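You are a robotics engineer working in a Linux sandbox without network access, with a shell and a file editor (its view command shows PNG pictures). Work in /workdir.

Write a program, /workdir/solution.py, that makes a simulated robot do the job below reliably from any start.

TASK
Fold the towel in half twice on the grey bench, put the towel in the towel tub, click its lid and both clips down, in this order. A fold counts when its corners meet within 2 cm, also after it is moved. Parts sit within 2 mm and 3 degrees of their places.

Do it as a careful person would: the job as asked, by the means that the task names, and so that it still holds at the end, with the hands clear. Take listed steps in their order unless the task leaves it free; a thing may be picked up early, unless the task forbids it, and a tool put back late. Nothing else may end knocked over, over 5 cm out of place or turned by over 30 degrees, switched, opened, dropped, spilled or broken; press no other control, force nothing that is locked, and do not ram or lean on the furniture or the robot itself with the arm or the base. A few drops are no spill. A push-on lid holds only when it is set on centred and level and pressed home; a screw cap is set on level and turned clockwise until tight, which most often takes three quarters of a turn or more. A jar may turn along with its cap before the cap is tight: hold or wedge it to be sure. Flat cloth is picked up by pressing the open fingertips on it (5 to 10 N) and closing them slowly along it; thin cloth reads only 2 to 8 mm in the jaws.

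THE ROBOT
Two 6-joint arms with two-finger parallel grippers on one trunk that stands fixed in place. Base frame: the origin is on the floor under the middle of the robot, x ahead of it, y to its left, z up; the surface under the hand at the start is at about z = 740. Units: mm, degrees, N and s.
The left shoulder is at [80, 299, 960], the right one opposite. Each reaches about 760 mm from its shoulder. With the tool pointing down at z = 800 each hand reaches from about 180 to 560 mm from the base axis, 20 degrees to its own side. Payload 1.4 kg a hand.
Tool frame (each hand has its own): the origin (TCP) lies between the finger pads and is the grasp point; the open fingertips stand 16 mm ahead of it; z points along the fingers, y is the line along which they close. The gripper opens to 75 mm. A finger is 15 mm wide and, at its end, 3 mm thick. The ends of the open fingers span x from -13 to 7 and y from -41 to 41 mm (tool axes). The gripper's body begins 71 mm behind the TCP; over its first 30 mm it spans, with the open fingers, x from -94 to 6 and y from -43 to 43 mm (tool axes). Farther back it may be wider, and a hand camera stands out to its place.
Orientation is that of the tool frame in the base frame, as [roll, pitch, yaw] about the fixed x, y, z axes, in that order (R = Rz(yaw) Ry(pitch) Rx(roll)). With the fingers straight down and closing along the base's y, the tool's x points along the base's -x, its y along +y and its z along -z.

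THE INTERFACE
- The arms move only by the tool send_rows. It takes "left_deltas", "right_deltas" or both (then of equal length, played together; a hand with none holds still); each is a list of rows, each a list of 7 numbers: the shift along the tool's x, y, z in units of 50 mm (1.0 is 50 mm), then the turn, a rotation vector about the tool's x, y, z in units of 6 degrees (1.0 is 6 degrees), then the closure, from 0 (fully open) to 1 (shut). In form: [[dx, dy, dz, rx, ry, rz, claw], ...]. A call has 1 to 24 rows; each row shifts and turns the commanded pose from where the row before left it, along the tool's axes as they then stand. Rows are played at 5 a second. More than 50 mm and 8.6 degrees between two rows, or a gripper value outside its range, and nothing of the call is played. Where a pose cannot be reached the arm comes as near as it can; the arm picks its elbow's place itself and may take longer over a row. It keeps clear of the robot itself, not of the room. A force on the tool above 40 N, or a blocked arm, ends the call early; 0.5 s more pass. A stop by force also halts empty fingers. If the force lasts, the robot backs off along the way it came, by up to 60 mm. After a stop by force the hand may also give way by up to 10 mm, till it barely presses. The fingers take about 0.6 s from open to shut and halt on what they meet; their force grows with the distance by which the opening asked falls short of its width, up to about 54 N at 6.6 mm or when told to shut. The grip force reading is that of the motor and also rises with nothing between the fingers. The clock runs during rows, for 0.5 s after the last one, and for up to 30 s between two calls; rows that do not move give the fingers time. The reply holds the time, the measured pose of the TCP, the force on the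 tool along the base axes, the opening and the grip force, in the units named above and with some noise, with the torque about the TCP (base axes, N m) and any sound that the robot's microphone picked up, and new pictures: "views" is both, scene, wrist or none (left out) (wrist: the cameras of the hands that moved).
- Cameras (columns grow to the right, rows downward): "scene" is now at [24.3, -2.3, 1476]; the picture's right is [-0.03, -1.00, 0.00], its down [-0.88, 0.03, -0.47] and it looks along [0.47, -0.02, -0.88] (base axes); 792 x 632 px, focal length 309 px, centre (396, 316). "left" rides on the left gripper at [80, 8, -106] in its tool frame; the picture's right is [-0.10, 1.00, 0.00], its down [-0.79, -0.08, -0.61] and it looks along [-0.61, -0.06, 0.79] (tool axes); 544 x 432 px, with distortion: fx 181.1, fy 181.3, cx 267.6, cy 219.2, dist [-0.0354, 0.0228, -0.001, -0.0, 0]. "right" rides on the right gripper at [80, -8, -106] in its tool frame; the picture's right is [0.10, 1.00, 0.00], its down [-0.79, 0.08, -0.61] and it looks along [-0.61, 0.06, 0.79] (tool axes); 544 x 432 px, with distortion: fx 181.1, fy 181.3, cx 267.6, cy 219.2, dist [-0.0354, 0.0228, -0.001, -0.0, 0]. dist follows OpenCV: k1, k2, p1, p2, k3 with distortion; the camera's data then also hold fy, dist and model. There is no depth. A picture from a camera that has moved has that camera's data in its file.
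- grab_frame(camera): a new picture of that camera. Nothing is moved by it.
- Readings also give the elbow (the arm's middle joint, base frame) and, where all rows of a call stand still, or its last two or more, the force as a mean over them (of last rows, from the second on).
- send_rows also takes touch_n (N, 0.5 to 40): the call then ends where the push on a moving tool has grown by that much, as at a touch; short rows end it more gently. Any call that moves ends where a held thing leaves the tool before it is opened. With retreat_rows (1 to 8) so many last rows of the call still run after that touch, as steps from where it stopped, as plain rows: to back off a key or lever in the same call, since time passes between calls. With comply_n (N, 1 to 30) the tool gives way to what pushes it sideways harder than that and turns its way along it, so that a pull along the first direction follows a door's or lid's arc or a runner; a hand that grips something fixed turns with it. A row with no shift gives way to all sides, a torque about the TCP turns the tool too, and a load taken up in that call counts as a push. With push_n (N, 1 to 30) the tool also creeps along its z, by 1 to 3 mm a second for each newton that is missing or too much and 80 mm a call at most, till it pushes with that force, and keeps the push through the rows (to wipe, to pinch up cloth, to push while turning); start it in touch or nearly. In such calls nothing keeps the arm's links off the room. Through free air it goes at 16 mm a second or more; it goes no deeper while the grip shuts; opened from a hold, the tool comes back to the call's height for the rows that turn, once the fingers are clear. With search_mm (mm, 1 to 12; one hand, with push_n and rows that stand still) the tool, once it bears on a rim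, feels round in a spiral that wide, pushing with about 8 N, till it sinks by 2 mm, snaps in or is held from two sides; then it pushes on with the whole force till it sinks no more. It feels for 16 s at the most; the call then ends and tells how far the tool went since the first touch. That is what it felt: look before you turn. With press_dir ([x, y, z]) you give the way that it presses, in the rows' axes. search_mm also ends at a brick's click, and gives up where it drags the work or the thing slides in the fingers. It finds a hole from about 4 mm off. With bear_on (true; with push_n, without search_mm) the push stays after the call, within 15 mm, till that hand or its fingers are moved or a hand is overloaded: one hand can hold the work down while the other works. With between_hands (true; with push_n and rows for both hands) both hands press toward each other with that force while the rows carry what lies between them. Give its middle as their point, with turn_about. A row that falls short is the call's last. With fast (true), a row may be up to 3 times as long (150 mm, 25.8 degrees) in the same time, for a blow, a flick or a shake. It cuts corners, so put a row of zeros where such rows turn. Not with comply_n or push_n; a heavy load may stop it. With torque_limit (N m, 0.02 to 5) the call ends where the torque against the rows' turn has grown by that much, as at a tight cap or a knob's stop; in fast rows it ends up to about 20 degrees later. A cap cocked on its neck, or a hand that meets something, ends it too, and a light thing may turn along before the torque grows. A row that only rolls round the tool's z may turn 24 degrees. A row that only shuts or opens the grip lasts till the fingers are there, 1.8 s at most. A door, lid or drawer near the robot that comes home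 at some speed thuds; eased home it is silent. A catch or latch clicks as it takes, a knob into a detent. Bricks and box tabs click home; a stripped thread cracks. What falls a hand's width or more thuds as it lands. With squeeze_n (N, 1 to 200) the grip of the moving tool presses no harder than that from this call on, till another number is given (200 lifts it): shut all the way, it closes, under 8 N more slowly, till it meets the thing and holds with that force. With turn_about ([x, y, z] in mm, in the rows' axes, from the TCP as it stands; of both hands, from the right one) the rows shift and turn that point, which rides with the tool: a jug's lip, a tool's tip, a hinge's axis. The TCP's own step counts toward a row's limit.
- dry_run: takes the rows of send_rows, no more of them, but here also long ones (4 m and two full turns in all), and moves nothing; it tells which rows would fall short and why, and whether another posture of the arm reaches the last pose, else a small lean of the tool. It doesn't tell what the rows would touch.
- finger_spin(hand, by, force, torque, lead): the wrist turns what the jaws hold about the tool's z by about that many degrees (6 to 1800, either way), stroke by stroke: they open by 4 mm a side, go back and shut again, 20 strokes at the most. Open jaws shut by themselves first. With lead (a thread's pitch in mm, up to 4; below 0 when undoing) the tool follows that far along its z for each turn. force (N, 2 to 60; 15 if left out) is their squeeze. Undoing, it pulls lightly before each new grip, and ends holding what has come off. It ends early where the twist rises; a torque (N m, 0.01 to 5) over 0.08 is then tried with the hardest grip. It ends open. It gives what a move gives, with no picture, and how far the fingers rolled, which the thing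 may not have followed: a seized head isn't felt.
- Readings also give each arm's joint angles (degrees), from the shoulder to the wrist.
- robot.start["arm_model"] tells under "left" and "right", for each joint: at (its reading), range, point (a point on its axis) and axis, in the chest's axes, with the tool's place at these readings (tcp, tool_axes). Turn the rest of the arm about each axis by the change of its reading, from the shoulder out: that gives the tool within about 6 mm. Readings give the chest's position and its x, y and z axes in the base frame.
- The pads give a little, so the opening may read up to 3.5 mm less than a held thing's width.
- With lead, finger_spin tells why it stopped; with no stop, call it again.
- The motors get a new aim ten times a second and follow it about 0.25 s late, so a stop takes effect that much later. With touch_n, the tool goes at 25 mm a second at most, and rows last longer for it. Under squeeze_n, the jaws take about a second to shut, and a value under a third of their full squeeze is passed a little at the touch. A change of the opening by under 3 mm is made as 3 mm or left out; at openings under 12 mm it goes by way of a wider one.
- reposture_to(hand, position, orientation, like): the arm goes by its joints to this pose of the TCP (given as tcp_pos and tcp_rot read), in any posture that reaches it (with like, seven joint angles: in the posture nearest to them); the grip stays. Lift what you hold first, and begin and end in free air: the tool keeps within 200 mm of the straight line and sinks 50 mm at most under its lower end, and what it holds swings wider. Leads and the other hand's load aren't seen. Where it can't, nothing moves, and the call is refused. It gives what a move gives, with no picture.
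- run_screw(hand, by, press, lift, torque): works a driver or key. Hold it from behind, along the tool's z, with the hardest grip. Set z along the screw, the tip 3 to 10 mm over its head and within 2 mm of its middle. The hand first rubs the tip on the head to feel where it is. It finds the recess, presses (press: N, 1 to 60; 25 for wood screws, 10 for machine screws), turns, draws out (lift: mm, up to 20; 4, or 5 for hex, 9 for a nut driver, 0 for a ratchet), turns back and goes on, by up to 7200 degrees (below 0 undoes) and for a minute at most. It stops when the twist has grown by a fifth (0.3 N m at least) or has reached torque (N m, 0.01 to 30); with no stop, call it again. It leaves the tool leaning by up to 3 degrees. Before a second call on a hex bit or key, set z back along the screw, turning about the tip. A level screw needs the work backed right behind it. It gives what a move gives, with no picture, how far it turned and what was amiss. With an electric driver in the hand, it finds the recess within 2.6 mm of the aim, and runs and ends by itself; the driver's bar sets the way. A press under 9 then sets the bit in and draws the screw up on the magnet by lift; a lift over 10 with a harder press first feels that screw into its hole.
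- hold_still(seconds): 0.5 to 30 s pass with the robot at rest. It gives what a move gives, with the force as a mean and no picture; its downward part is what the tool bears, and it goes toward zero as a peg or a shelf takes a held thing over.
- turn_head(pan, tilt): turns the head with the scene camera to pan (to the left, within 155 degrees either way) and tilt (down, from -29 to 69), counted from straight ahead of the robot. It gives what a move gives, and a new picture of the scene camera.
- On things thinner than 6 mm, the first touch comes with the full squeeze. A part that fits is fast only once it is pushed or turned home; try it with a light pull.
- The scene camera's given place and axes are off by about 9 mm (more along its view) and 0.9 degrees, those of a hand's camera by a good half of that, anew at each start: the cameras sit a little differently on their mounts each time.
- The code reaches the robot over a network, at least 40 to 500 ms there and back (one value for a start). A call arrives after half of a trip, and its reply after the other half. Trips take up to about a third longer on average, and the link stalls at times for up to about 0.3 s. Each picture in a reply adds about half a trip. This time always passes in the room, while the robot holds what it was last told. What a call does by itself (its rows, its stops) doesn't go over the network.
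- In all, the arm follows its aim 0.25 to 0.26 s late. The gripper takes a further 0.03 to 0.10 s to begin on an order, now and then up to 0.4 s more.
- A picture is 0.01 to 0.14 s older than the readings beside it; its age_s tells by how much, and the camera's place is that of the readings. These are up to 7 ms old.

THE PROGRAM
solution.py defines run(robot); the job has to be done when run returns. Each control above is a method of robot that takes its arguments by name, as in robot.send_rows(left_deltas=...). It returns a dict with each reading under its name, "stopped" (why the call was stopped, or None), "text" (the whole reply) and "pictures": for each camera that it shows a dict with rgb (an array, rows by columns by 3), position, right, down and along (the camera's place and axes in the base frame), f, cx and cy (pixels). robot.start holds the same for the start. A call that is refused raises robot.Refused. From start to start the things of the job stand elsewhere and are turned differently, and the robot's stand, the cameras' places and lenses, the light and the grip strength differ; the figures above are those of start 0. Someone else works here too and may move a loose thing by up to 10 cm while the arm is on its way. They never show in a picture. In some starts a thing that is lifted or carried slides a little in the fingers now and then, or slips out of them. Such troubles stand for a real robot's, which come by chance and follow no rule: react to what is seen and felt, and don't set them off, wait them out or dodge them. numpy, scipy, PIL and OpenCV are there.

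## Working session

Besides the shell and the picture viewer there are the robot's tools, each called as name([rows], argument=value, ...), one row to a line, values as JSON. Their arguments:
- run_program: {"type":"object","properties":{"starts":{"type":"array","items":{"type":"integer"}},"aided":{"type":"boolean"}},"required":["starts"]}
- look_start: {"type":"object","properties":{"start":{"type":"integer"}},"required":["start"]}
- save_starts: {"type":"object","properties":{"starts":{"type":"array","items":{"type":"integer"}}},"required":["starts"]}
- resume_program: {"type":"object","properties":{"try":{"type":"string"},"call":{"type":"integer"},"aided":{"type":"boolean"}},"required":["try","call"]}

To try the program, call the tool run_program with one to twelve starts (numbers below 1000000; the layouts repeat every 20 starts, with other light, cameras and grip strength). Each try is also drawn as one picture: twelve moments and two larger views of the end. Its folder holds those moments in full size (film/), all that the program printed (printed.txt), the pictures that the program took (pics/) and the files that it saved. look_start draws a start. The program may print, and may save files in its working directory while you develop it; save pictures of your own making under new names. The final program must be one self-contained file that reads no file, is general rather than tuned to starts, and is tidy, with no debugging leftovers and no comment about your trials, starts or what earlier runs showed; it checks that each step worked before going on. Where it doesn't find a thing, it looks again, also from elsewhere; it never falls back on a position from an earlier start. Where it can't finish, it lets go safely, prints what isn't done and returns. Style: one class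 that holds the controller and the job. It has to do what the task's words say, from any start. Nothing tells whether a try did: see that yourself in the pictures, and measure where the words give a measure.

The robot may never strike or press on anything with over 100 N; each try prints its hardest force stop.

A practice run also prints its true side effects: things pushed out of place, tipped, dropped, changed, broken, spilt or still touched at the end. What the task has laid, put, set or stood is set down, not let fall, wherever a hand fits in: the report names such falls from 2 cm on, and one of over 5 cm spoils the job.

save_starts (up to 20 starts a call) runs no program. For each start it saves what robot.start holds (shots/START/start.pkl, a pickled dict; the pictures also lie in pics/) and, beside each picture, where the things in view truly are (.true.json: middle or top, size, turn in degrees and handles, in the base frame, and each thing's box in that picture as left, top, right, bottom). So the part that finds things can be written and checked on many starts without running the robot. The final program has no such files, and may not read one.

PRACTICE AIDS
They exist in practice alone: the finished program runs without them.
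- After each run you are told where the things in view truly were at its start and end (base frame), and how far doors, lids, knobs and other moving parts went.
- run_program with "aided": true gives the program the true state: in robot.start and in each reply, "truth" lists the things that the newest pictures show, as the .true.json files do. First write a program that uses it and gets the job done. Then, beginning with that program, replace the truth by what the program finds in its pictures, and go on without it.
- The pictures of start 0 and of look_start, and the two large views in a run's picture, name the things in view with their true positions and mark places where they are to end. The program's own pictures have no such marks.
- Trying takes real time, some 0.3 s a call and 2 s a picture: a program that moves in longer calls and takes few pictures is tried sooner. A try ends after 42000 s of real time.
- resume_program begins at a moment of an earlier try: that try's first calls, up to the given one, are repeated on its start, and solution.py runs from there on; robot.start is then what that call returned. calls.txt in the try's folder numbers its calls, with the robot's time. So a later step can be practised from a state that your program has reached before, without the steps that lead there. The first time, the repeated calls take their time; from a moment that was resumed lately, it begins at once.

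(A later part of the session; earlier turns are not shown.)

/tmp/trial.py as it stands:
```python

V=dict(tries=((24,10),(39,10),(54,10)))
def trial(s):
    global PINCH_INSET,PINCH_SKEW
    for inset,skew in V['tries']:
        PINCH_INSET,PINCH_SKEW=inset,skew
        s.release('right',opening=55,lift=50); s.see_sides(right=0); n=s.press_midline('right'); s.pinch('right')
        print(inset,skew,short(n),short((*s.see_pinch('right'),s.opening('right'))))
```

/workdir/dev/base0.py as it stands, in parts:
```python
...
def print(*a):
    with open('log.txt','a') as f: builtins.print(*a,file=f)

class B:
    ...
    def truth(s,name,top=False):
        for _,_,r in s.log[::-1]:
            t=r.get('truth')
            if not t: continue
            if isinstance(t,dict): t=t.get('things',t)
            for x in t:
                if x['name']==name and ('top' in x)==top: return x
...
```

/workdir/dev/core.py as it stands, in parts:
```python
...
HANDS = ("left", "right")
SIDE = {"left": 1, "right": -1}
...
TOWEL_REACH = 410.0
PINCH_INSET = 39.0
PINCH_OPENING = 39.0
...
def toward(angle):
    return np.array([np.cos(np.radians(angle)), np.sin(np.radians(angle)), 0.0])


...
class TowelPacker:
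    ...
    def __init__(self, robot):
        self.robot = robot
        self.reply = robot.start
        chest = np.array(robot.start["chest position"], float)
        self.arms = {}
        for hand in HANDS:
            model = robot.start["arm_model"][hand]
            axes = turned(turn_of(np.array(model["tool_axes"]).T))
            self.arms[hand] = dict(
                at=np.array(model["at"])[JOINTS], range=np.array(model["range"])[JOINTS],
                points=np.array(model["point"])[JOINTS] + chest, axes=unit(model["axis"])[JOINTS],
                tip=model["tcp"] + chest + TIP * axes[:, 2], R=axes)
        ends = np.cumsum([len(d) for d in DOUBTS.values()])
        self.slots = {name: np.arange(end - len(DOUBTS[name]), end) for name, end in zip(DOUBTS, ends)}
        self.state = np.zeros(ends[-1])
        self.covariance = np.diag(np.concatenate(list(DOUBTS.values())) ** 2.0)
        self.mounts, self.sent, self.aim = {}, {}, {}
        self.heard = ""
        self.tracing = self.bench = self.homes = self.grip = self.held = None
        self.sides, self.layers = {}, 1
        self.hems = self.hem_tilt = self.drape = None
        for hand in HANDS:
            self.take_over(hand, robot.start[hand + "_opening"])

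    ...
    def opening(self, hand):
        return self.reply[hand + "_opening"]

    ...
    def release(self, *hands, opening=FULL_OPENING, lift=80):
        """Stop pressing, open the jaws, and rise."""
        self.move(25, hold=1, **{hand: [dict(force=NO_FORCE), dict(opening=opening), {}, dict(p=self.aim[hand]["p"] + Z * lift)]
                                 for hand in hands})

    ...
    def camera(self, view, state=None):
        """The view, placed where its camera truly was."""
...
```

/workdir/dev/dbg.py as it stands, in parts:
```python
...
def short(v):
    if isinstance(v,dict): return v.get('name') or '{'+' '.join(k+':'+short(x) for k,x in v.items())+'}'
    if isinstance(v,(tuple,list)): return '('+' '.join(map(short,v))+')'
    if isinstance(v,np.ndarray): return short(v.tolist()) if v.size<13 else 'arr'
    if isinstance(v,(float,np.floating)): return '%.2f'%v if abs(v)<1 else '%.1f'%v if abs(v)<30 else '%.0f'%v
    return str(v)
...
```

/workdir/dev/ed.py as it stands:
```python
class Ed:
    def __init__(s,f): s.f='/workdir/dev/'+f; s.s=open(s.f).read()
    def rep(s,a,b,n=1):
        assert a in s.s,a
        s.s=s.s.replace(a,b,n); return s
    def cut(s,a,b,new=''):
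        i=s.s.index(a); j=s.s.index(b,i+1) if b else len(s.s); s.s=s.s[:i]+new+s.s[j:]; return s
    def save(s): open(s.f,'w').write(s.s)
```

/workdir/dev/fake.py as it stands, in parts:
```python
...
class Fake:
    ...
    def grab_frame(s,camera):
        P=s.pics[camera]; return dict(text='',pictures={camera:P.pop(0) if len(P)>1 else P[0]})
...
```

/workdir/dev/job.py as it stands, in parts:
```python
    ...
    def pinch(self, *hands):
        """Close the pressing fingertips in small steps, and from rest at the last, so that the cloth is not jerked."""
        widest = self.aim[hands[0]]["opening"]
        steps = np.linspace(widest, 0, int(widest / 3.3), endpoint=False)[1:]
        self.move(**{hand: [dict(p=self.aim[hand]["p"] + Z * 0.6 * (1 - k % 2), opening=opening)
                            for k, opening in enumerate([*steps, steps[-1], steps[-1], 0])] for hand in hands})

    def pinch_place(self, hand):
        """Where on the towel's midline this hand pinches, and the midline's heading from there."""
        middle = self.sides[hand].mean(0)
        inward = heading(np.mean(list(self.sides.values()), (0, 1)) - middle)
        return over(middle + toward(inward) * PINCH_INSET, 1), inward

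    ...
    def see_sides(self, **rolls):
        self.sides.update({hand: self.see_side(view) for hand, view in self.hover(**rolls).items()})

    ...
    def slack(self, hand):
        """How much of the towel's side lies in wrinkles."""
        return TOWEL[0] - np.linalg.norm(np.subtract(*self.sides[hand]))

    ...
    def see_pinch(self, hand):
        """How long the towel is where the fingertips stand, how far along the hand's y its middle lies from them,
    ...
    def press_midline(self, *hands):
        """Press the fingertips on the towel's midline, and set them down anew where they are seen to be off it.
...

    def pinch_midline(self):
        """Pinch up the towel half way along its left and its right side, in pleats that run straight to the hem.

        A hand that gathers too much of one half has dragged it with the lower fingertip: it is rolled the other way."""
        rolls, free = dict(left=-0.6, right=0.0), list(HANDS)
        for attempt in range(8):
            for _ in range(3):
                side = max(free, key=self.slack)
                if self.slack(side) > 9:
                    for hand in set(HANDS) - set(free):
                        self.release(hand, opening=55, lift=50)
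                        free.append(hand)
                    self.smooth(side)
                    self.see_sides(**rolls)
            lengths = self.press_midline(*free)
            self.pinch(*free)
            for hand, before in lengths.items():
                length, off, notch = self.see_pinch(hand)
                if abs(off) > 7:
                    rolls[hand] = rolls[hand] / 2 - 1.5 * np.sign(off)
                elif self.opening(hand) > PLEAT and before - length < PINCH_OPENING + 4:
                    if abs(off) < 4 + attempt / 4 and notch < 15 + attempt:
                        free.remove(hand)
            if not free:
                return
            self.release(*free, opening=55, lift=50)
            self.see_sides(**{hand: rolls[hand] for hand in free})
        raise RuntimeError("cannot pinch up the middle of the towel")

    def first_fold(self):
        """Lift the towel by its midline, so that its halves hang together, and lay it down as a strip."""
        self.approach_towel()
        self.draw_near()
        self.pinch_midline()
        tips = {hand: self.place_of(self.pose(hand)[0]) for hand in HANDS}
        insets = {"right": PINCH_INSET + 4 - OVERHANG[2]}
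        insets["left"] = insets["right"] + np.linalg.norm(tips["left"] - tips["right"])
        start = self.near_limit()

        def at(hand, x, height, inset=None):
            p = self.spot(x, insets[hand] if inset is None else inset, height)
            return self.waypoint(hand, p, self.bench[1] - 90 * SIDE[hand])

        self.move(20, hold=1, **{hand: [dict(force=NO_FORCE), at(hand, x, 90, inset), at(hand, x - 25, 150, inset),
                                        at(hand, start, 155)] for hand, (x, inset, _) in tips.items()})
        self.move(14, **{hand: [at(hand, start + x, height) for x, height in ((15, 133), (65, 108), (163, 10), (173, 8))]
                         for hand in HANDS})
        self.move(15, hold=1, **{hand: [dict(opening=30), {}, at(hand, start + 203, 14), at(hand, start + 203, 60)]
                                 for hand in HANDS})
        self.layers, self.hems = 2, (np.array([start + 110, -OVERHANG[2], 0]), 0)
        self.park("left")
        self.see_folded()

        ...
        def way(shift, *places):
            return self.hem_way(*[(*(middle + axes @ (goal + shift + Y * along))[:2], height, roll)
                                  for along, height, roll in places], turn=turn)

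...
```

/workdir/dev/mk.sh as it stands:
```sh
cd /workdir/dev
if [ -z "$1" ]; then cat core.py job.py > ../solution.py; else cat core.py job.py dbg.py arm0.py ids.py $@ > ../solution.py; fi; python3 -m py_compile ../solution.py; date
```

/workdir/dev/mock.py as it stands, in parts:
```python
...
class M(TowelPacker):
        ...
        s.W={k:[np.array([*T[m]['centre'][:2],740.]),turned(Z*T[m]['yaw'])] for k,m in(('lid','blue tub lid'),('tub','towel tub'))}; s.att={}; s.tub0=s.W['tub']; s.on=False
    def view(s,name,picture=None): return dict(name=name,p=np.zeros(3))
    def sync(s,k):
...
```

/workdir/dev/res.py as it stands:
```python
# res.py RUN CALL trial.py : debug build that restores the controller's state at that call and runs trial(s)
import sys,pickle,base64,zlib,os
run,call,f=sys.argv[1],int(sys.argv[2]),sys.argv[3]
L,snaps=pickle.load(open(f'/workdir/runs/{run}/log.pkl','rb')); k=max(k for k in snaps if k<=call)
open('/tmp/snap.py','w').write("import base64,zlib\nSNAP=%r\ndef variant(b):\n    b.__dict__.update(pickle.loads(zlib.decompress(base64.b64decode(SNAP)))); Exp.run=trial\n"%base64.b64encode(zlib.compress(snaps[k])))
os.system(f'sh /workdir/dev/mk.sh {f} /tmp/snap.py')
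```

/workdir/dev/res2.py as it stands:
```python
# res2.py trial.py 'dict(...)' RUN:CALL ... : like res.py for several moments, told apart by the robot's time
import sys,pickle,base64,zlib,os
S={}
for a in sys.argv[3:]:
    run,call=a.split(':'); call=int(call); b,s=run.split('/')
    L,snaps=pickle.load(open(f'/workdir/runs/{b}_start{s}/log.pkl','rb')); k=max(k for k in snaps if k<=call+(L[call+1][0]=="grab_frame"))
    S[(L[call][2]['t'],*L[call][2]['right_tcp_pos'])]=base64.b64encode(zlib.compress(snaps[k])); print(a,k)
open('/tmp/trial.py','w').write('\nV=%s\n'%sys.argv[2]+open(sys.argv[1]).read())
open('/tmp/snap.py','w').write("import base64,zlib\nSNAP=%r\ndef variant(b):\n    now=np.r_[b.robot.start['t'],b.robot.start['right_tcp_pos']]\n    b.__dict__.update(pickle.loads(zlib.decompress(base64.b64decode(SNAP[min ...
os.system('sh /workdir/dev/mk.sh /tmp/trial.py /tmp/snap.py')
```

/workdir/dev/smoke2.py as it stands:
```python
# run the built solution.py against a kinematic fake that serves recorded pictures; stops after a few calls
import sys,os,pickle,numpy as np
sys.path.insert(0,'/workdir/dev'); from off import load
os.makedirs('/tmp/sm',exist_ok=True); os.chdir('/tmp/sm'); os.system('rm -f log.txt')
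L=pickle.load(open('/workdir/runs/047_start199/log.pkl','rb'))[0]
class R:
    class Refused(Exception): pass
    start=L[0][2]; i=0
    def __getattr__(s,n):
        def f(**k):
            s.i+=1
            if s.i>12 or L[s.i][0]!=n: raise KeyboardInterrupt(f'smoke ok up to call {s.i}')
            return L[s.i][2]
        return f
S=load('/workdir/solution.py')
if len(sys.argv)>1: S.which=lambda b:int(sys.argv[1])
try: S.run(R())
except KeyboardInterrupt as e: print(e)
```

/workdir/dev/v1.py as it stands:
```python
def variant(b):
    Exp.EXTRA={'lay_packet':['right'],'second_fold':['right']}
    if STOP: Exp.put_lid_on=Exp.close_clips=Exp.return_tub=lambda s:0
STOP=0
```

```bash
cd /workdir/dev; python3 - <<'E'
from ed import Ed
e=Ed('job.py')
e.rep('toward(inward) * PINCH_INSET, 1), inward','toward(inward) * self.insets[hand], 1), inward')
e.cut('    def pinch_midline','        for attempt in range(8):','''    def pinch_midline(self):
        """Pinch up the towel half way along its left and its right side, in pleats that run to the hem.

        A hand that gathers too much of one half has dragged it with the lower fingertip: it is rolled the other way.
        A notch in the hem is, at the left hand, a pleat that rises toward its end, which tilting the hand makes good;
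        at the right hand it is a pleat that has caved in, and is pinched anew elsewhere. Gives the hands' tilts."""
        rolls, tilts, free = dict(left=-0.6, right=0.0), {}, list(HANDS)
''')
e.cut('''                    if abs(off) < 4 + attempt / 4 and''','''            self.release(*free''','''                    if notch > (38 if hand == "left" else 15 + 3 * attempt):
                        self.insets[hand] = sum(PINCH_INSETS) - self.insets[hand]
                    elif abs(off) < 4 + attempt / 4:
                        tilts[hand] = min(1.5 * (notch - 9), 35) if hand == "left" and notch > 14 else 0
                        free.remove(hand)
            if not free:
                return tilts
''')
e.rep('''        self.pinch_midline()
''','''        tilts = self.pinch_midline()
''')
e.rep('{"right": PINCH_INSET + 4','{"right": self.insets["right"] + 4')
e.rep('self.bench[1] - 90 * SIDE[hand])','self.bench[1] - 90 * SIDE[hand], tilts[hand])')
e.save()
e=Ed('core.py')
e.rep('PINCH_INSET = 39.0','PINCH_INSETS = (39.0, 24.0)')
e.rep('self.sides, self.layers = {}, 1','self.sides, self.insets, self.layers = {}, dict.fromkeys(HANDS, PINCH_INSETS[0]), 1')
e.save()
E
grep -n PINCH_INSET job.py core.py
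cat > t_w2.py <<'E'
def trial(s):
    # the rest of the first fold from the moment after the first pinch
    def tell(tag):
        s.robot.grab_frame(camera='left'); s.robot.grab_frame(camera='right'); t=s.robot.truth['towel']; c=np.array(t['own_corners'])
        print(tag,'d %.0f %.0f'%(np.linalg.norm(c[0]-c[1]),np.linalg.norm(c[2]-c[3])),'right',short(c[0]-c[1]),'left',short(c[3]-c[2]),'len %.0f %.0f'%(np.linalg.norm(c[0]-c[3]),np.linalg.norm(c[2]-c[1])),'top',t['top_z'])
    s.approach_towel=s.draw_near=lambda:0
    real=s.press_midline,s.pinch,s.slack
    def once(*h):
        s.press_midline,s.slack=real[0],real[2]; return {x:295 for x in h}
    def skip(*h): s.pinch=real[1]
    s.press_midline,s.pinch,s.slack=once,skip,lambda h:0
    pm=s.pinch_midline
    def g():
        r=pm(); print('tilts',short(r),short(s.insets)); return r
    s.pinch_midline=g
    dumps=pickle.dumps; pickle.dumps=lambda d:dumps({k:v for k,v in d.items() if not callable(v)})
    s.first_fold(); tell('folded')
E
python3 res2.py t_w2.py 'dict()' 053/250:15 053/244:15 052/230:17 048/203:18 047/187:17 053/253:24 053/242:17 054/273:15
```

```text
job.py:264:                        self.insets[hand] = sum(PINCH_INSETS) - self.insets[hand]
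core.py:51:PINCH_INSETS = (39.0, 24.0)
core.py:292:        self.sides, self.insets, self.layers = {}, dict.fromkeys(HANDS, PINCH_INSETS[0]), 1
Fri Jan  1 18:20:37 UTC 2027
053/250:15 15
053/244:15 15
052/230:17 17
048/203:18 18
047/187:17 17
053/253:24 24
053/242:17 17
054/273:15 15
```

resume_program(try="053_start250", call=15, aided=true)

```text
start 250: the program ran to its end; ended at 161 s after 45 calls; force stops 0; side effects: none; picture: runs/065_start250/film.png
truly, at the start (base frame, mm): towel middle [401.0, -167.0, 742.0], its own corners [[258.0, -343.0, 743.0], [539.0, -343.0, 741.0], [550.0, 8.0, 741.0], [255.0, 10.0, 741.0]], 93% lying open; grey bench top [469.0, 300.0, 740.0], turned -90.0 degrees; towel tub top [584.0, 193.0, 744.0], turned 93.0 degrees; towel tub middle [584.0, 193.0, 769.0], turned 93.0 degrees; blue tub lid middle [340.0, 162.0, 758.0], turned -87.0 degrees; crumpled t-shirt middle [372.0, 495.0, 770.0], its own corners (two of the hem, then the upper outer ends) [[295.0, 515.0, 742.0], [361.0, 466.0, 744.0], [360.0, 409.0, 741.0], [317.0, 584.0, 741.0]], the middle of its top edge [471.0, 470.0, 749.0], 18% lying open; right tub clip middle [347.0, 30.0, 754.0], turned to 99.9 degrees (shut 0.0, open 100.0); left tub clip middle [334.0, 294.0, 754.0], turned to 99.9 degrees (shut 0.0, open 100.0); folded orange t-shirt middle [372.0, 785.0, 771.0], turned -89.0 degrees; folded orange t-shirt middle [381.0, 778.0, 750.0], turned -91.0 degrees
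truly, at the end (base frame, mm): towel middle [403.0, -187.0, 742.0], its own corners [[338.0, -368.0, 743.0], [346.0, -369.0, 739.0], [333.0, -11.0, 741.0], [328.0, -10.0, 742.0]], 51% lying open; grey bench top [469.0, 300.0, 740.0], turned -90.0 degrees; towel tub top [584.0, 193.0, 744.0], turned 93.0 degrees; towel tub middle [584.0, 193.0, 769.0], turned 93.0 degrees; blue tub lid middle [340.0, 162.0, 758.0], turned -87.0 degrees; crumpled t-shirt middle [372.0, 495.0, 770.0], its own corners (two of the hem, then the upper outer ends) [[295.0, 515.0, 742.0], [361.0, 466.0, 744.0], [360.0, 409.0, 741.0], [317.0, 584.0, 741.0]], the middle of its top edge [471.0, 470.0, 749.0], 18% lying open; folded orange t-shirt middle [372.0, 785.0, 771.0], turned -89.0 degrees; folded orange t-shirt middle [381.0, 778.0, 750.0], turned -91.0 degrees; left tub clip middle [334.0, 294.0, 754.0], turned to 99.9 degrees (shut 0.0, open 100.0); right tub clip middle [347.0, 30.0, 754.0], turned to 99.9 degrees (shut 0.0, open 100.0)
truly, parts that move: right tub clip turns from 0 (shut) to 100 (open) degrees: 99.9 at the start, 99.9 to 99.9 on the way, 99.9 at the end; left tub clip turns from 0 (shut) to 100 (open) degrees: 99.9 at the start, 99.9 to 99.9 on the way, 99.9 at the end
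tilts {left:0 right:0} {left:39 right:24.0}
folded d 9 5 right (-8.0 1.0 4.0) left (-5.0 1.0 1.0) len 358 358 top 754.0
```

resume_program(try="053_start244", call=15, aided=true)

```text
start 244: the program ran to its end; ended at 58 s after 11 calls; force stops 0; side effects: none; picture: runs/066_start244/film.png
truly, at the start (base frame, mm): towel middle [389.0, -155.0, 742.0], its own corners [[247.0, -332.0, 743.0], [527.0, -331.0, 741.0], [538.0, 20.0, 741.0], [243.0, 21.0, 741.0]], 95% lying open; grey bench top [469.0, 300.0, 740.0], turned -90.0 degrees; towel tub top [599.0, 161.0, 744.0], turned 96.0 degrees; towel tub middle [599.0, 161.0, 769.0], turned 96.0 degrees; blue tub lid middle [336.0, 170.0, 758.0], turned -86.0 degrees; crumpled t-shirt middle [372.0, 495.0, 770.0], its own corners (two of the hem, then the upper outer ends) [[295.0, 515.0, 742.0], [361.0, 466.0, 744.0], [360.0, 409.0, 741.0], [317.0, 584.0, 741.0]], the middle of its top edge [471.0, 470.0, 749.0], 18% lying open; right tub clip middle [345.0, 38.0, 754.0], turned to 99.9 degrees (shut 0.0, open 100.0); left tub clip middle [328.0, 303.0, 754.0], turned to 99.9 degrees (shut 0.0, open 100.0); folded orange t-shirt middle [372.0, 785.0, 771.0], turned -89.0 degrees; folded orange t-shirt middle [381.0, 778.0, 750.0], turned -91.0 degrees
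truly, at the end (base frame, mm): towel middle [395.0, -188.0, 743.0], its own corners [[325.0, -365.0, 743.0], [334.0, -367.0, 739.0], [354.0, -12.0, 741.0], [322.0, -10.0, 741.0]], 49% lying open; grey bench top [469.0, 300.0, 740.0], turned -90.0 degrees; towel tub top [599.0, 161.0, 744.0], turned 96.0 degrees; towel tub middle [599.0, 161.0, 769.0], turned 96.0 degrees; blue tub lid middle [336.0, 170.0, 758.0], turned -86.0 degrees; crumpled t-shirt middle [372.0, 495.0, 770.0], its own corners (two of the hem, then the upper outer ends) [[295.0, 515.0, 742.0], [361.0, 466.0, 744.0], [360.0, 409.0, 741.0], [317.0, 584.0, 741.0]], the middle of its top edge [471.0, 470.0, 749.0], 18% lying open; folded orange t-shirt middle [372.0, 785.0, 771.0], turned -89.0 degrees; left tub clip middle [328.0, 303.0, 754.0], turned to 99.9 degrees (shut 0.0, open 100.0); folded orange t-shirt middle [381.0, 778.0, 750.0], turned -91.0 degrees; right tub clip middle [345.0, 38.0, 754.0], turned to 99.9 degrees (shut 0.0, open 100.0)
truly, parts that move: right tub clip turns from 0 (shut) to 100 (open) degrees: 99.9 at the start, 99.9 to 99.9 on the way, 99.9 at the end; left tub clip turns from 0 (shut) to 100 (open) degrees: 99.9 at the start, 99.9 to 99.9 on the way, 99.9 at the end
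tilts {left:21.5 right:0} {left:39 right:39}
folded d 10 32 right (-9.0 2.0 4.0) left (-32 2.0 0.00) len 355 356 top 757.0
```

resume_program(try="053_start242", call=17, aided=true)

```text
start 242: the program ran to its end; ended at 127 s after 43 calls; force stops 0; side effects: none; picture: runs/067_start242/film.png
truly, at the start (base frame, mm): towel middle [339.0, -205.0, 742.0], its own corners [[197.0, -382.0, 743.0], [477.0, -381.0, 741.0], [488.0, -30.0, 741.0], [193.0, -29.0, 741.0]], 95% lying open; grey bench top [419.0, 250.0, 740.0], turned -90.0 degrees; towel tub top [569.0, 120.0, 744.0], turned 92.0 degrees; towel tub middle [569.0, 120.0, 769.0], turned 92.0 degrees; blue tub lid middle [284.0, 181.0, 758.0], turned -87.0 degrees; crumpled t-shirt middle [322.0, 445.0, 770.0], its own corners (two of the hem, then the upper outer ends) [[245.0, 465.0, 742.0], [311.0, 416.0, 744.0], [310.0, 359.0, 741.0], [267.0, 534.0, 741.0]], the middle of its top edge [421.0, 420.0, 749.0], 18% lying open; left tub clip middle [278.0, 313.0, 754.0], turned to 99.9 degrees (shut 0.0, open 100.0); right tub clip middle [290.0, 49.0, 754.0], turned to 99.9 degrees (shut 0.0, open 100.0); folded orange t-shirt middle [322.0, 735.0, 771.0], turned -89.0 degrees; folded orange t-shirt middle [331.0, 728.0, 750.0], turned -91.0 degrees
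truly, at the end (base frame, mm): towel middle [397.0, -240.0, 742.0], its own corners [[332.0, -418.0, 742.0], [334.0, -419.0, 738.0], [331.0, -61.0, 741.0], [322.0, -62.0, 741.0]], 49% lying open; grey bench top [419.0, 250.0, 740.0], turned -90.0 degrees; towel tub top [569.0, 120.0, 744.0], turned 92.0 degrees; towel tub middle [569.0, 120.0, 769.0], turned 92.0 degrees; blue tub lid middle [284.0, 181.0, 758.0], turned -87.0 degrees; crumpled t-shirt middle [322.0, 445.0, 770.0], its own corners (two of the hem, then the upper outer ends) [[245.0, 465.0, 742.0], [311.0, 416.0, 744.0], [310.0, 359.0, 741.0], [267.0, 534.0, 741.0]], the middle of its top edge [421.0, 420.0, 749.0], 18% lying open; folded orange t-shirt middle [322.0, 735.0, 771.0], turned -89.0 degrees; folded orange t-shirt middle [331.0, 728.0, 750.0], turned -91.0 degrees; left tub clip middle [278.0, 313.0, 754.0], turned to 99.9 degrees (shut 0.0, open 100.0)
truly, parts that move: left tub clip turns from 0 (shut) to 100 (open) degrees: 99.9 at the start, 99.9 to 99.9 on the way, 99.9 at the end; right tub clip turns from 0 (shut) to 100 (open) degrees: 99.9 at the start, 99.9 to 99.9 on the way, 99.9 at the end
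tilts {left:0 right:0} {left:39 right:39}
folded d 5 9 right (-2.0 1.0 4.0) left (-9.0 -1.0 0.00) len 356 358 top 755.0
```

```bash
cd /workdir/dev; cat > t_w1.py <<'E'
def trial(s):
    for inset in V['tries']:
        s.insets={'left':inset,'right':39}
        s.release('left',opening=55,lift=50); s.see_sides(left=-0.6); sl=s.slack('left'); n=s.press_midline('left'); s.pinch('left')
        r=s.see_pinch('left'); print(inset,short(sl),short(n),short((*r,s.opening('left'))))
        if r[2]<14: break
E
python3 res2.py t_w1.py 'dict(tries=(24,54,39))' 053/244:15 052/230:17 052/234:15 048/202:17
```

```text
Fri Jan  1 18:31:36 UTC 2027
053/244:15 15
052/230:17 17
052/234:15 15
048/202:17 17
```

resume_program(try="053_start244", call=15, aided=true)

```text
start 244: the program ran to its end; ended at 88 s after 30 calls; force stops 0; side effects: hand towel is still touched; picture: runs/068_start244/film.png
truly, at the start (base frame, mm): towel middle [389.0, -155.0, 742.0], its own corners [[247.0, -332.0, 743.0], [527.0, -331.0, 741.0], [538.0, 20.0, 741.0], [243.0, 21.0, 741.0]], 95% lying open; grey bench top [469.0, 300.0, 740.0], turned -90.0 degrees; towel tub top [599.0, 161.0, 744.0], turned 96.0 degrees; towel tub middle [599.0, 161.0, 769.0], turned 96.0 degrees; blue tub lid middle [336.0, 170.0, 758.0], turned -86.0 degrees; crumpled t-shirt middle [372.0, 495.0, 770.0], its own corners (two of the hem, then the upper outer ends) [[295.0, 515.0, 742.0], [361.0, 466.0, 744.0], [360.0, 409.0, 741.0], [317.0, 584.0, 741.0]], the middle of its top edge [471.0, 470.0, 749.0], 18% lying open; right tub clip middle [345.0, 38.0, 754.0], turned to 99.9 degrees (shut 0.0, open 100.0); left tub clip middle [328.0, 303.0, 754.0], turned to 99.9 degrees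 (shut 0.0, open 100.0); folded orange t-shirt middle [372.0, 785.0, 771.0], turned -89.0 degrees; folded orange t-shirt middle [381.0, 778.0, 750.0], turned -91.0 degrees
truly, at the end (base frame, mm): towel middle [400.0, -157.0, 743.0], its own corners [[297.0, -348.0, 743.0], [558.0, -314.0, 741.0], [489.0, 35.0, 741.0], [254.0, 7.0, 741.0]], 86% lying open; towel tub middle [599.0, 161.0, 769.0], turned 96.0 degrees; blue tub lid middle [336.0, 170.0, 758.0], turned -86.0 degrees; right tub clip middle [345.0, 38.0, 754.0], turned to 99.9 degrees (shut 0.0, open 100.0)
truly, parts that move: right tub clip turns from 0 (shut) to 100 (open) degrees: 99.9 at the start, 99.9 to 99.9 on the way, 99.9 at the end; left tub clip turns from 0 (shut) to 100 (open) degrees: 99.9 at the start, 99.9 to 99.9 on the way, 99.9 at the end
24 25.8 {left:276} (226 -7.6 16.3 2.4)
54 27.5 {left:274} (247 6.0 20.3 1.9)
39 25.7 {left:273} (245 3.3 15.6 2.1)
```

resume_program(try="048_start202", call=17, aided=true)

```text
start 202: the program ran to its end; ended at 59 s after 11 calls; force stops 0; side effects: hand towel is still touched; picture: runs/069_start202/film.png
truly, at the start (base frame, mm): towel middle [339.0, -205.0, 742.0], its own corners [[197.0, -382.0, 743.0], [477.0, -381.0, 741.0], [488.0, -30.0, 741.0], [193.0, -29.0, 741.0]], 95% lying open; grey bench top [419.0, 250.0, 740.0], turned -90.0 degrees; towel tub top [569.0, 120.0, 744.0], turned 92.0 degrees; towel tub middle [569.0, 120.0, 769.0], turned 92.0 degrees; blue tub lid middle [284.0, 181.0, 758.0], turned -87.0 degrees; crumpled t-shirt middle [322.0, 445.0, 770.0], its own corners (two of the hem, then the upper outer ends) [[245.0, 465.0, 742.0], [311.0, 416.0, 744.0], [310.0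, 359.0, 741.0], [267.0, 534.0, 741.0]], the middle of its top edge [421.0, 420.0, 749.0], 18% lying open; left tub clip middle [278.0, 313.0, 754.0], turned to 99.9 degrees (shut 0.0, open 100.0); right tub clip middle [290.0, 49.0, 754.0], turned to 99.9 degrees (shut 0.0, open 100.0); folded orange t-shirt middle [322.0, 735.0, 771.0], turned -89.0 degrees; folded orange t-shirt middle [331.0, 728.0, 750.0], turned -91.0 degrees
truly, at the end (base frame, mm): towel middle [363.0, -210.0, 742.0], its own corners [[248.0, -398.0, 743.0], [508.0, -378.0, 741.0], [475.0, -20.0, 741.0], [218.0, -41.0, 741.0]], 89% lying open; towel tub middle [569.0, 120.0, 769.0], turned 92.0 degrees; blue tub lid middle [284.0, 181.0, 758.0], turned -87.0 degrees; right tub clip middle [290.0, 49.0, 754.0], turned to 99.9 degrees (shut 0.0, open 100.0); left tub clip middle [278.0, 313.0, 754.0], turned to 99.9 degrees (shut 0.0, open 100.0)
truly, parts that move: left tub clip turns from 0 (shut) to 100 (open) degrees: 99.9 at the start, 99.9 to 99.9 on the way, 99.9 at the end; right tub clip turns from 0 (shut) to 100 (open) degrees: 99.9 at the start, 99.9 to 99.9 on the way, 99.9 at the end
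24 11.5 {left:290} (262 -0.99 8.7 2.1)
```

resume_program(try="052_start234", call=15, aided=true)

```text
start 234: the program ran to its end; ended at 56 s after 8 calls; force stops 0; side effects: hand towel is still touched; picture: runs/070_start234/film.png
truly, at the start (base frame, mm): towel middle [414.0, -149.0, 742.0], its own corners [[266.0, -321.0, 743.0], [546.0, -330.0, 741.0], [569.0, 21.0, 741.0], [274.0, 32.0, 741.0]], 94% lying open; grey bench top [519.0, 300.0, 740.0], turned -90.0 degrees; towel tub top [643.0, 203.0, 744.0], turned -171.0 degrees; towel tub middle [643.0, 203.0, 769.0], turned -171.0 degrees; blue tub lid middle [380.0, 209.0, 758.0], turned -91.0 degrees; left tub clip middle [383.0, 341.0, 754.0], turned to 99.9 degrees (shut 0.0, open 100.0); right tub clip middle [378.0, 76.0, 754.0], turned to 99.9 degrees (shut 0.0, open 100.0); crumpled t-shirt middle [422.0, 495.0, 770.0], its own corners (two of the hem, then the upper outer ends) [[345.0, 515.0, 742.0], [411.0, 466.0, 744.0], [410.0, 409.0, 741.0], [367.0, 584.0, 741.0]], the middle of its top edge [521.0, 470.0, 749.0], 18% lying open
truly, at the end (base frame, mm): towel middle [445.0, -150.0, 742.0], its own corners [[312.0, -323.0, 744.0], [566.0, -335.0, 741.0], [580.0, 23.0, 741.0], [323.0, 35.0, 741.0]], 88% lying open; grey bench top [519.0, 300.0, 740.0], turned -90.0 degrees; towel tub middle [643.0, 203.0, 769.0], turned -171.0 degrees; blue tub lid middle [380.0, 209.0, 758.0], turned -91.0 degrees; right tub clip middle [378.0, 76.0, 754.0], turned to 99.9 degrees (shut 0.0, open 100.0); left tub clip middle [383.0, 341.0, 754.0], turned to 99.9 degrees (shut 0.0, open 100.0); picking board middle [439.0, -155.0, 374.0], turned -90.0 degrees
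truly, parts that move: left tub clip turns from 0 (shut) to 100 (open) degrees: 99.9 at the start, 99.9 to 99.9 on the way, 99.9 at the end; right tub clip turns from 0 (shut) to 100 (open) degrees: 99.9 at the start, 99.9 to 99.9 on the way, 99.9 at the end
24 2.1 {left:292} (258 0.13 7.1 2.1)
```

```bash
cd /workdir/dev; python3 - <<'E'
from ed import Ed
e=Ed('job.py')
e.cut('    def pinch_midline','        for attempt in range(8):','''    def pinch_midline(self):
        """Pinch up the towel half way along its left and its right side, in pleats that run straight to the hem.

        A hand that gathers too much of one half has dragged it with the lower fingertip: it is rolled the other way.
        A pleat that draws a notch into the hem would form again, so it is pinched anew farther in or out."""
        rolls, free = dict(left=-0.6, right=0.0), list(HANDS)
''')
e.cut('''                    if notch > (38''','''            self.release(*free''','''                    if notch > 15 + attempt:
                        self.insets[hand] = sum(PINCH_INSETS) - self.insets[hand]
                    elif abs(off) < 4 + attempt / 4:
                        free.remove(hand)
            if not free:
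                return
''')
e.rep('tilts = self.pinch_midline()','self.pinch_midline()')
e.rep(', tilts[hand])',')')
e.save()
E
python3 res2.py t_w2.py 'dict()' 053/244:15 052/230:17 052/234:15 048/202:17 053/253:24 054/273:15
```

```text
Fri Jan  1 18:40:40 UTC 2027
053/244:15 15
052/230:17 17
052/234:15 15
048/202:17 17
053/253:24 24
054/273:15 15
```

resume_program(try="053_start244", call=15, aided=true)

```text
start 244: the program ran to its end; ended at 73 s after 20 calls; force stops 0; side effects: none; picture: runs/071_start244/film.png
truly, at the start (base frame, mm): towel middle [389.0, -155.0, 742.0], its own corners [[247.0, -332.0, 743.0], [527.0, -331.0, 741.0], [538.0, 20.0, 741.0], [243.0, 21.0, 741.0]], 95% lying open; grey bench top [469.0, 300.0, 740.0], turned -90.0 degrees; towel tub top [599.0, 161.0, 744.0], turned 96.0 degrees; towel tub middle [599.0, 161.0, 769.0], turned 96.0 degrees; blue tub lid middle [336.0, 170.0, 758.0], turned -86.0 degrees; crumpled t-shirt middle [372.0, 495.0, 770.0], its own corners (two of the hem, then the upper outer ends) [[295.0, 515.0, 742.0], [361.0, 466.0, 744.0], [360.0, 409.0, 741.0], [317.0, 584.0, 741.0]], the middle of its top edge [471.0, 470.0, 749.0], 18% lying open; right tub clip middle [345.0, 38.0, 754.0], turned to 99.9 degrees (shut 0.0, open 100.0); left tub clip middle [328.0, 303.0, 754.0], turned to 99.9 degrees (shut 0.0, open 100.0); folded orange t-shirt middle [372.0, 785.0, 771.0], turned -89.0 degrees; folded orange t-shirt middle [381.0, 778.0, 750.0], turned -91.0 degrees
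truly, at the end (base frame, mm): towel middle [400.0, -186.0, 742.0], its own corners [[327.0, -364.0, 744.0], [332.0, -365.0, 739.0], [336.0, -6.0, 741.0], [332.0, -6.0, 742.0]], 52% lying open; grey bench top [469.0, 300.0, 740.0], turned -90.0 degrees; towel tub top [599.0, 161.0, 744.0], turned 96.0 degrees; towel tub middle [599.0, 161.0, 769.0], turned 96.0 degrees; blue tub lid middle [336.0, 170.0, 758.0], turned -86.0 degrees; crumpled t-shirt middle [372.0, 495.0, 770.0], its own corners (two of the hem, then the upper outer ends) [[295.0, 515.0, 742.0], [361.0, 466.0, 744.0], [360.0, 409.0, 741.0], [317.0, 584.0, 741.0]], the middle of its top edge [471.0, 470.0, 749.0], 18% lying open; folded orange t-shirt middle [372.0, 785.0, 771.0], turned -89.0 degrees; left tub clip middle [328.0, 303.0, 754.0], turned to 99.9 degrees (shut 0.0, open 100.0); folded orange t-shirt middle [381.0, 778.0, 750.0], turned -91.0 degrees; right tub clip middle [345.0, 38.0, 754.0], turned to 99.9 degrees (shut 0.0, open 100.0)
truly, parts that move: right tub clip turns from 0 (shut) to 100 (open) degrees: 99.9 at the start, 99.9 to 99.9 on the way, 99.9 at the end; left tub clip turns from 0 (shut) to 100 (open) degrees: 99.9 at the start, 99.9 to 99.9 on the way, 99.9 at the end
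tilts None {left:24.0 right:39}
folded d 7 4 right (-5.0 1.0 5.0) left (-4.0 0.00 1.0) len 358 359 top 753.0
```

resume_program(try="048_start202", call=17, aided=true)

```text
start 202: the program ran to its end; ended at 137 s after 46 calls; force stops 0; side effects: none; picture: runs/072_start202/film.png
truly, at the start (base frame, mm): towel middle [339.0, -205.0, 742.0], its own corners [[197.0, -382.0, 743.0], [477.0, -381.0, 741.0], [488.0, -30.0, 741.0], [193.0, -29.0, 741.0]], 95% lying open; grey bench top [419.0, 250.0, 740.0], turned -90.0 degrees; towel tub top [569.0, 120.0, 744.0], turned 92.0 degrees; towel tub middle [569.0, 120.0, 769.0], turned 92.0 degrees; blue tub lid middle [284.0, 181.0, 758.0], turned -87.0 degrees; crumpled t-shirt middle [322.0, 445.0, 770.0], its own corners (two of the hem, then the upper outer ends) [[245.0, 465.0, 742.0], [311.0, 416.0, 744.0], [310.0, 359.0, 741.0], [267.0, 534.0, 741.0]], the middle of its top edge [421.0, 420.0, 749.0], 18% lying open; left tub clip middle [278.0, 313.0, 754.0], turned to 99.9 degrees (shut 0.0, open 100.0); right tub clip middle [290.0, 49.0, 754.0], turned to 99.9 degrees (shut 0.0, open 100.0); folded orange t-shirt middle [322.0, 735.0, 771.0], turned -89.0 degrees; folded orange t-shirt middle [331.0, 728.0, 750.0], turned -91.0 degrees
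truly, at the end (base frame, mm): towel middle [395.0, -237.0, 742.0], its own corners [[324.0, -413.0, 745.0], [326.0, -416.0, 739.0], [333.0, -58.0, 741.0], [326.0, -57.0, 742.0]], 50% lying open; grey bench top [419.0, 250.0, 740.0], turned -90.0 degrees; towel tub top [569.0, 120.0, 744.0], turned 92.0 degrees; towel tub middle [569.0, 120.0, 769.0], turned 92.0 degrees; blue tub lid middle [284.0, 181.0, 758.0], turned -87.0 degrees; crumpled t-shirt middle [322.0, 445.0, 770.0], its own corners (two of the hem, then the upper outer ends) [[245.0, 465.0, 742.0], [311.0, 416.0, 744.0], [310.0, 359.0, 741.0], [267.0, 534.0, 741.0]], the middle of its top edge [421.0, 420.0, 749.0], 18% lying open; folded orange t-shirt middle [322.0, 735.0, 771.0], turned -89.0 degrees; folded orange t-shirt middle [331.0, 728.0, 750.0], turned -91.0 degrees; left tub clip middle [278.0, 313.0, 754.0], turned to 99.9 degrees (shut 0.0, open 100.0); right tub clip middle [290.0, 49.0, 754.0], turned to 99.9 degrees (shut 0.0, open 100.0)
truly, parts that move: left tub clip turns from 0 (shut) to 100 (open) degrees: 99.9 at the start, 99.9 to 99.9 on the way, 99.9 at the end; right tub clip turns from 0 (shut) to 100 (open) degrees: 99.9 at the start, 99.9 to 99.9 on the way, 99.9 at the end
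tilts None {left:24.0 right:39}
folded d 7 7 right (-2.0 3.0 6.0) left (-7.0 1.0 1.0) len 356 358 top 753.0
```

resume_program(try="052_start234", call=15, aided=true)

```text
start 234: the program ran to its end; ended at 80 s after 18 calls; force stops 0; side effects: none; picture: runs/073_start234/film.png
truly, at the start (base frame, mm): towel middle [414.0, -149.0, 742.0], its own corners [[266.0, -321.0, 743.0], [546.0, -330.0, 741.0], [569.0, 21.0, 741.0], [274.0, 32.0, 741.0]], 94% lying open; grey bench top [519.0, 300.0, 740.0], turned -90.0 degrees; towel tub top [643.0, 203.0, 744.0], turned -171.0 degrees; towel tub middle [643.0, 203.0, 769.0], turned -171.0 degrees; blue tub lid middle [380.0, 209.0, 758.0], turned -91.0 degrees; left tub clip middle [383.0, 341.0, 754.0], turned to 99.9 degrees (shut 0.0, open 100.0); right tub clip middle [378.0, 76.0, 754.0], turned to 99.9 degrees (shut 0.0, open 100.0); crumpled t-shirt middle [422.0, 495.0, 770.0], its own corners (two of the hem, then the upper outer ends) [[345.0, 515.0, 742.0], [411.0, 466.0, 744.0], [410.0, 409.0, 741.0], [367.0, 584.0, 741.0]], the middle of its top edge [521.0, 470.0, 749.0], 18% lying open
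truly, at the end (base frame, mm): towel middle [402.0, -186.0, 742.0], its own corners [[332.0, -363.0, 744.0], [338.0, -366.0, 739.0], [334.0, -9.0, 741.0], [330.0, -6.0, 742.0]], 51% lying open; grey bench top [519.0, 300.0, 740.0], turned -90.0 degrees; towel tub top [643.0, 203.0, 744.0], turned -171.0 degrees; towel tub middle [643.0, 203.0, 769.0], turned -171.0 degrees; blue tub lid middle [380.0, 209.0, 758.0], turned -91.0 degrees; crumpled t-shirt middle [422.0, 495.0, 770.0], its own corners (two of the hem, then the upper outer ends) [[345.0, 515.0, 742.0], [411.0, 466.0, 744.0], [410.0, 409.0, 741.0], [367.0, 584.0, 741.0]], the middle of its top edge [521.0, 470.0, 749.0], 18% lying open; left tub clip middle [383.0, 341.0, 754.0], turned to 99.9 degrees (shut 0.0, open 100.0); folded orange t-shirt middle [422.0, 785.0, 771.0], turned -89.0 degrees; folded orange t-shirt middle [431.0, 778.0, 750.0], turned -91.0 degrees; right tub clip middle [378.0, 76.0, 754.0], turned to 99.9 degrees (shut 0.0, open 100.0)
truly, parts that move: left tub clip turns from 0 (shut) to 100 (open) degrees: 99.9 at the start, 99.9 to 99.9 on the way, 99.9 at the end; right tub clip turns from 0 (shut) to 100 (open) degrees: 99.9 at the start, 99.9 to 99.9 on the way, 99.9 at the end
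tilts None {left:24.0 right:39}
folded d 8 5 right (-6.0 3.0 5.0) left (-4.0 3.0 1.0) len 357 357 top 754.0
```

```bash
cd /workdir/dev; cp job.py job_074.py; cp core.py core_074.py; sh mk.sh; timeout 500 python3 mock.py 2>&1 | cut -c1-220; sh mk.sh v1.py; python3 smoke2.py
```

```text
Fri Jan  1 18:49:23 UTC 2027
Traceback (most recent call last):
  File "/workdir/dev/mock.py", line 70, in <module>
    try: b.run()
         ~~~~~^^
  File "/tmp/m.py", line 1261, in run
    step()
    ~~~~^^
  File "/tmp/m.py", line 874, in first_fold
    self.pinch_midline()
    ~~~~~~~~~~~~~~~~~~^^
  File "/tmp/m.py", line 853, in pinch_midline
    lengths = self.press_midline(*free)
  File "/tmp/m.py", line 833, in press_midline
    seen.update({hand: self.see_pinch(hand) for hand in points})
                       ~~~~~~~~~~~~~~^^^^^^
  File "/tmp/m.py", line 822, in see_pinch
    behind_clip = tint(sample(view["image"], project(self.camera(view), hem + outward * 5)), "yellow") > 0.5
                              ~~~~^^^^^^^^^
KeyError: 'image'

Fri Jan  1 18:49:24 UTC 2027
smoke ok up to call 13
```

```bash
cd /workdir/dev; python3 - <<'E'
s=open('mock.py').read()
s=s.replace("return dict(name=name,p=np.zeros(3))","return dict(name=name,p=np.zeros(3),image=np.zeros((9,9,3)))\n    def camera(s,v): return dict(p=np.zeros(3),R=np.eye(3),K=np.eye(3),D=np.zeros(5))")
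open('mock.py','w').write(s)
E
timeout 550 python3 mock.py 2>&1 | cut -c1-200; sh mk.sh v1.py; python3 smoke2.py
```

```text
0 t239 home [-12.   0.] 0 ['lay_packet: T*[380. -65.] tilt 15/14', 'set_lid: lid [  0.  -0. -51.] 0']
1 t238 home [-11.   0.] -0 ['lay_packet: T*[380. -60.] tilt 15/14', 'set_lid: lid [  0.  -0. -51.] 0']
2 t236 home [-11.   0.] -0 ['lay_packet: T*[ 380. -114.] tilt 15/14', 'set_lid: lid [ -0.   0. -51.] 0']
3 t255 home [-10.   0.] 0 ['lay_packet: T*[ 399. -138.] tilt 15/14', 'set_lid: lid [ -0.   0. -51.] 0']
4 t237 home [-12.   0.] -0 ['lay_packet: T*[ 380. -125.] tilt 15/14', 'set_lid: lid [ -0.   0. -51.] 0']
5 t252 home [-12.  -0.] 0 ['park: stand left [341.1  86.1 894.8]', 'lay_packet: T*[390. -60.] tilt 15/14', 'set_lid: lid [ -0.   0. -51.] -0']
6 t244 home [-11.   0.] -0 ['lay_packet: T*[ 380. -108.] tilt 15/14', 'set_lid: lid [ -0.   0. -51.] -0']
7 t244 home [-12.   0.] -0 ['lay_packet: T*[ 380. -126.] tilt 15/14', 'set_lid: lid [ -0.   0. -51.] -0']
8 t247 home [-11.   0.] -0 ['lay_packet: T*[380. -73.] tilt 15/14', 'set_lid: lid [ -0.   0. -51.] -0']
9 t259 home [-11.  -0.] 0 ['lay_packet: T*[394. -60.] tilt 15/14', 'set_lid: lid [ -0.   0. -51.] 0']
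10 t238 home [-10.  -0.] -0 ['lay_packet: T*[ 380. -133.] tilt 15/14', 'set_lid: lid [ -0.   0. -51.] 0']
11 t261 home [-11.   0.] -0 ['lay_packet: T*[ 397. -102.] tilt 15/14', 'set_lid: lid [ -0.   0. -51.] -0']
12 t239 home [-11.   0.] -0 ['lay_packet: T*[380. -65.] tilt 15/14', 'set_lid: lid [  0.  -0. -51.] 0']
13 t249 home [-11.  -0.] 0 ['lay_packet: T*[397. -60.] tilt 15/14', 'set_lid: lid [ -0.   0. -51.] -0']
14 t246 home [-12.   0.] -0 ['lay_packet: T*[390. -71.] tilt 15/14', 'set_lid: lid [ -0.   0. -51.] -0']
15 t263 home [-10.   0.] -0 ['lay_packet: T*[439. -97.] tilt 15/14', 'set_lid: lid [ -0.   0. -51.] -0']
16 t239 home [-11.   0.] -0 ['lay_packet: T*[380. -65.] tilt 15/14', 'set_lid: lid [  0.  -0. -51.] 0']
17 t239 home [-12.   0.] -0 ['lay_packet: T*[ 380. -138.] tilt 15/14', 'set_lid: lid [ -0.   0. -51.] 0']
18 t260 home [-11.  -0.] 0 ['lay_packet: T*[400. -60.] tilt 15/14', 'set_lid: lid [ -0.   0. -51.] 0']
19 t238 home [-10.   0.] -0 ['lay_packet: T*[ 380. -145.] tilt 15/14', 'set_lid: lid [ -0.   0. -51.] 0']
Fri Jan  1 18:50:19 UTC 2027
smoke ok up to call 13
```

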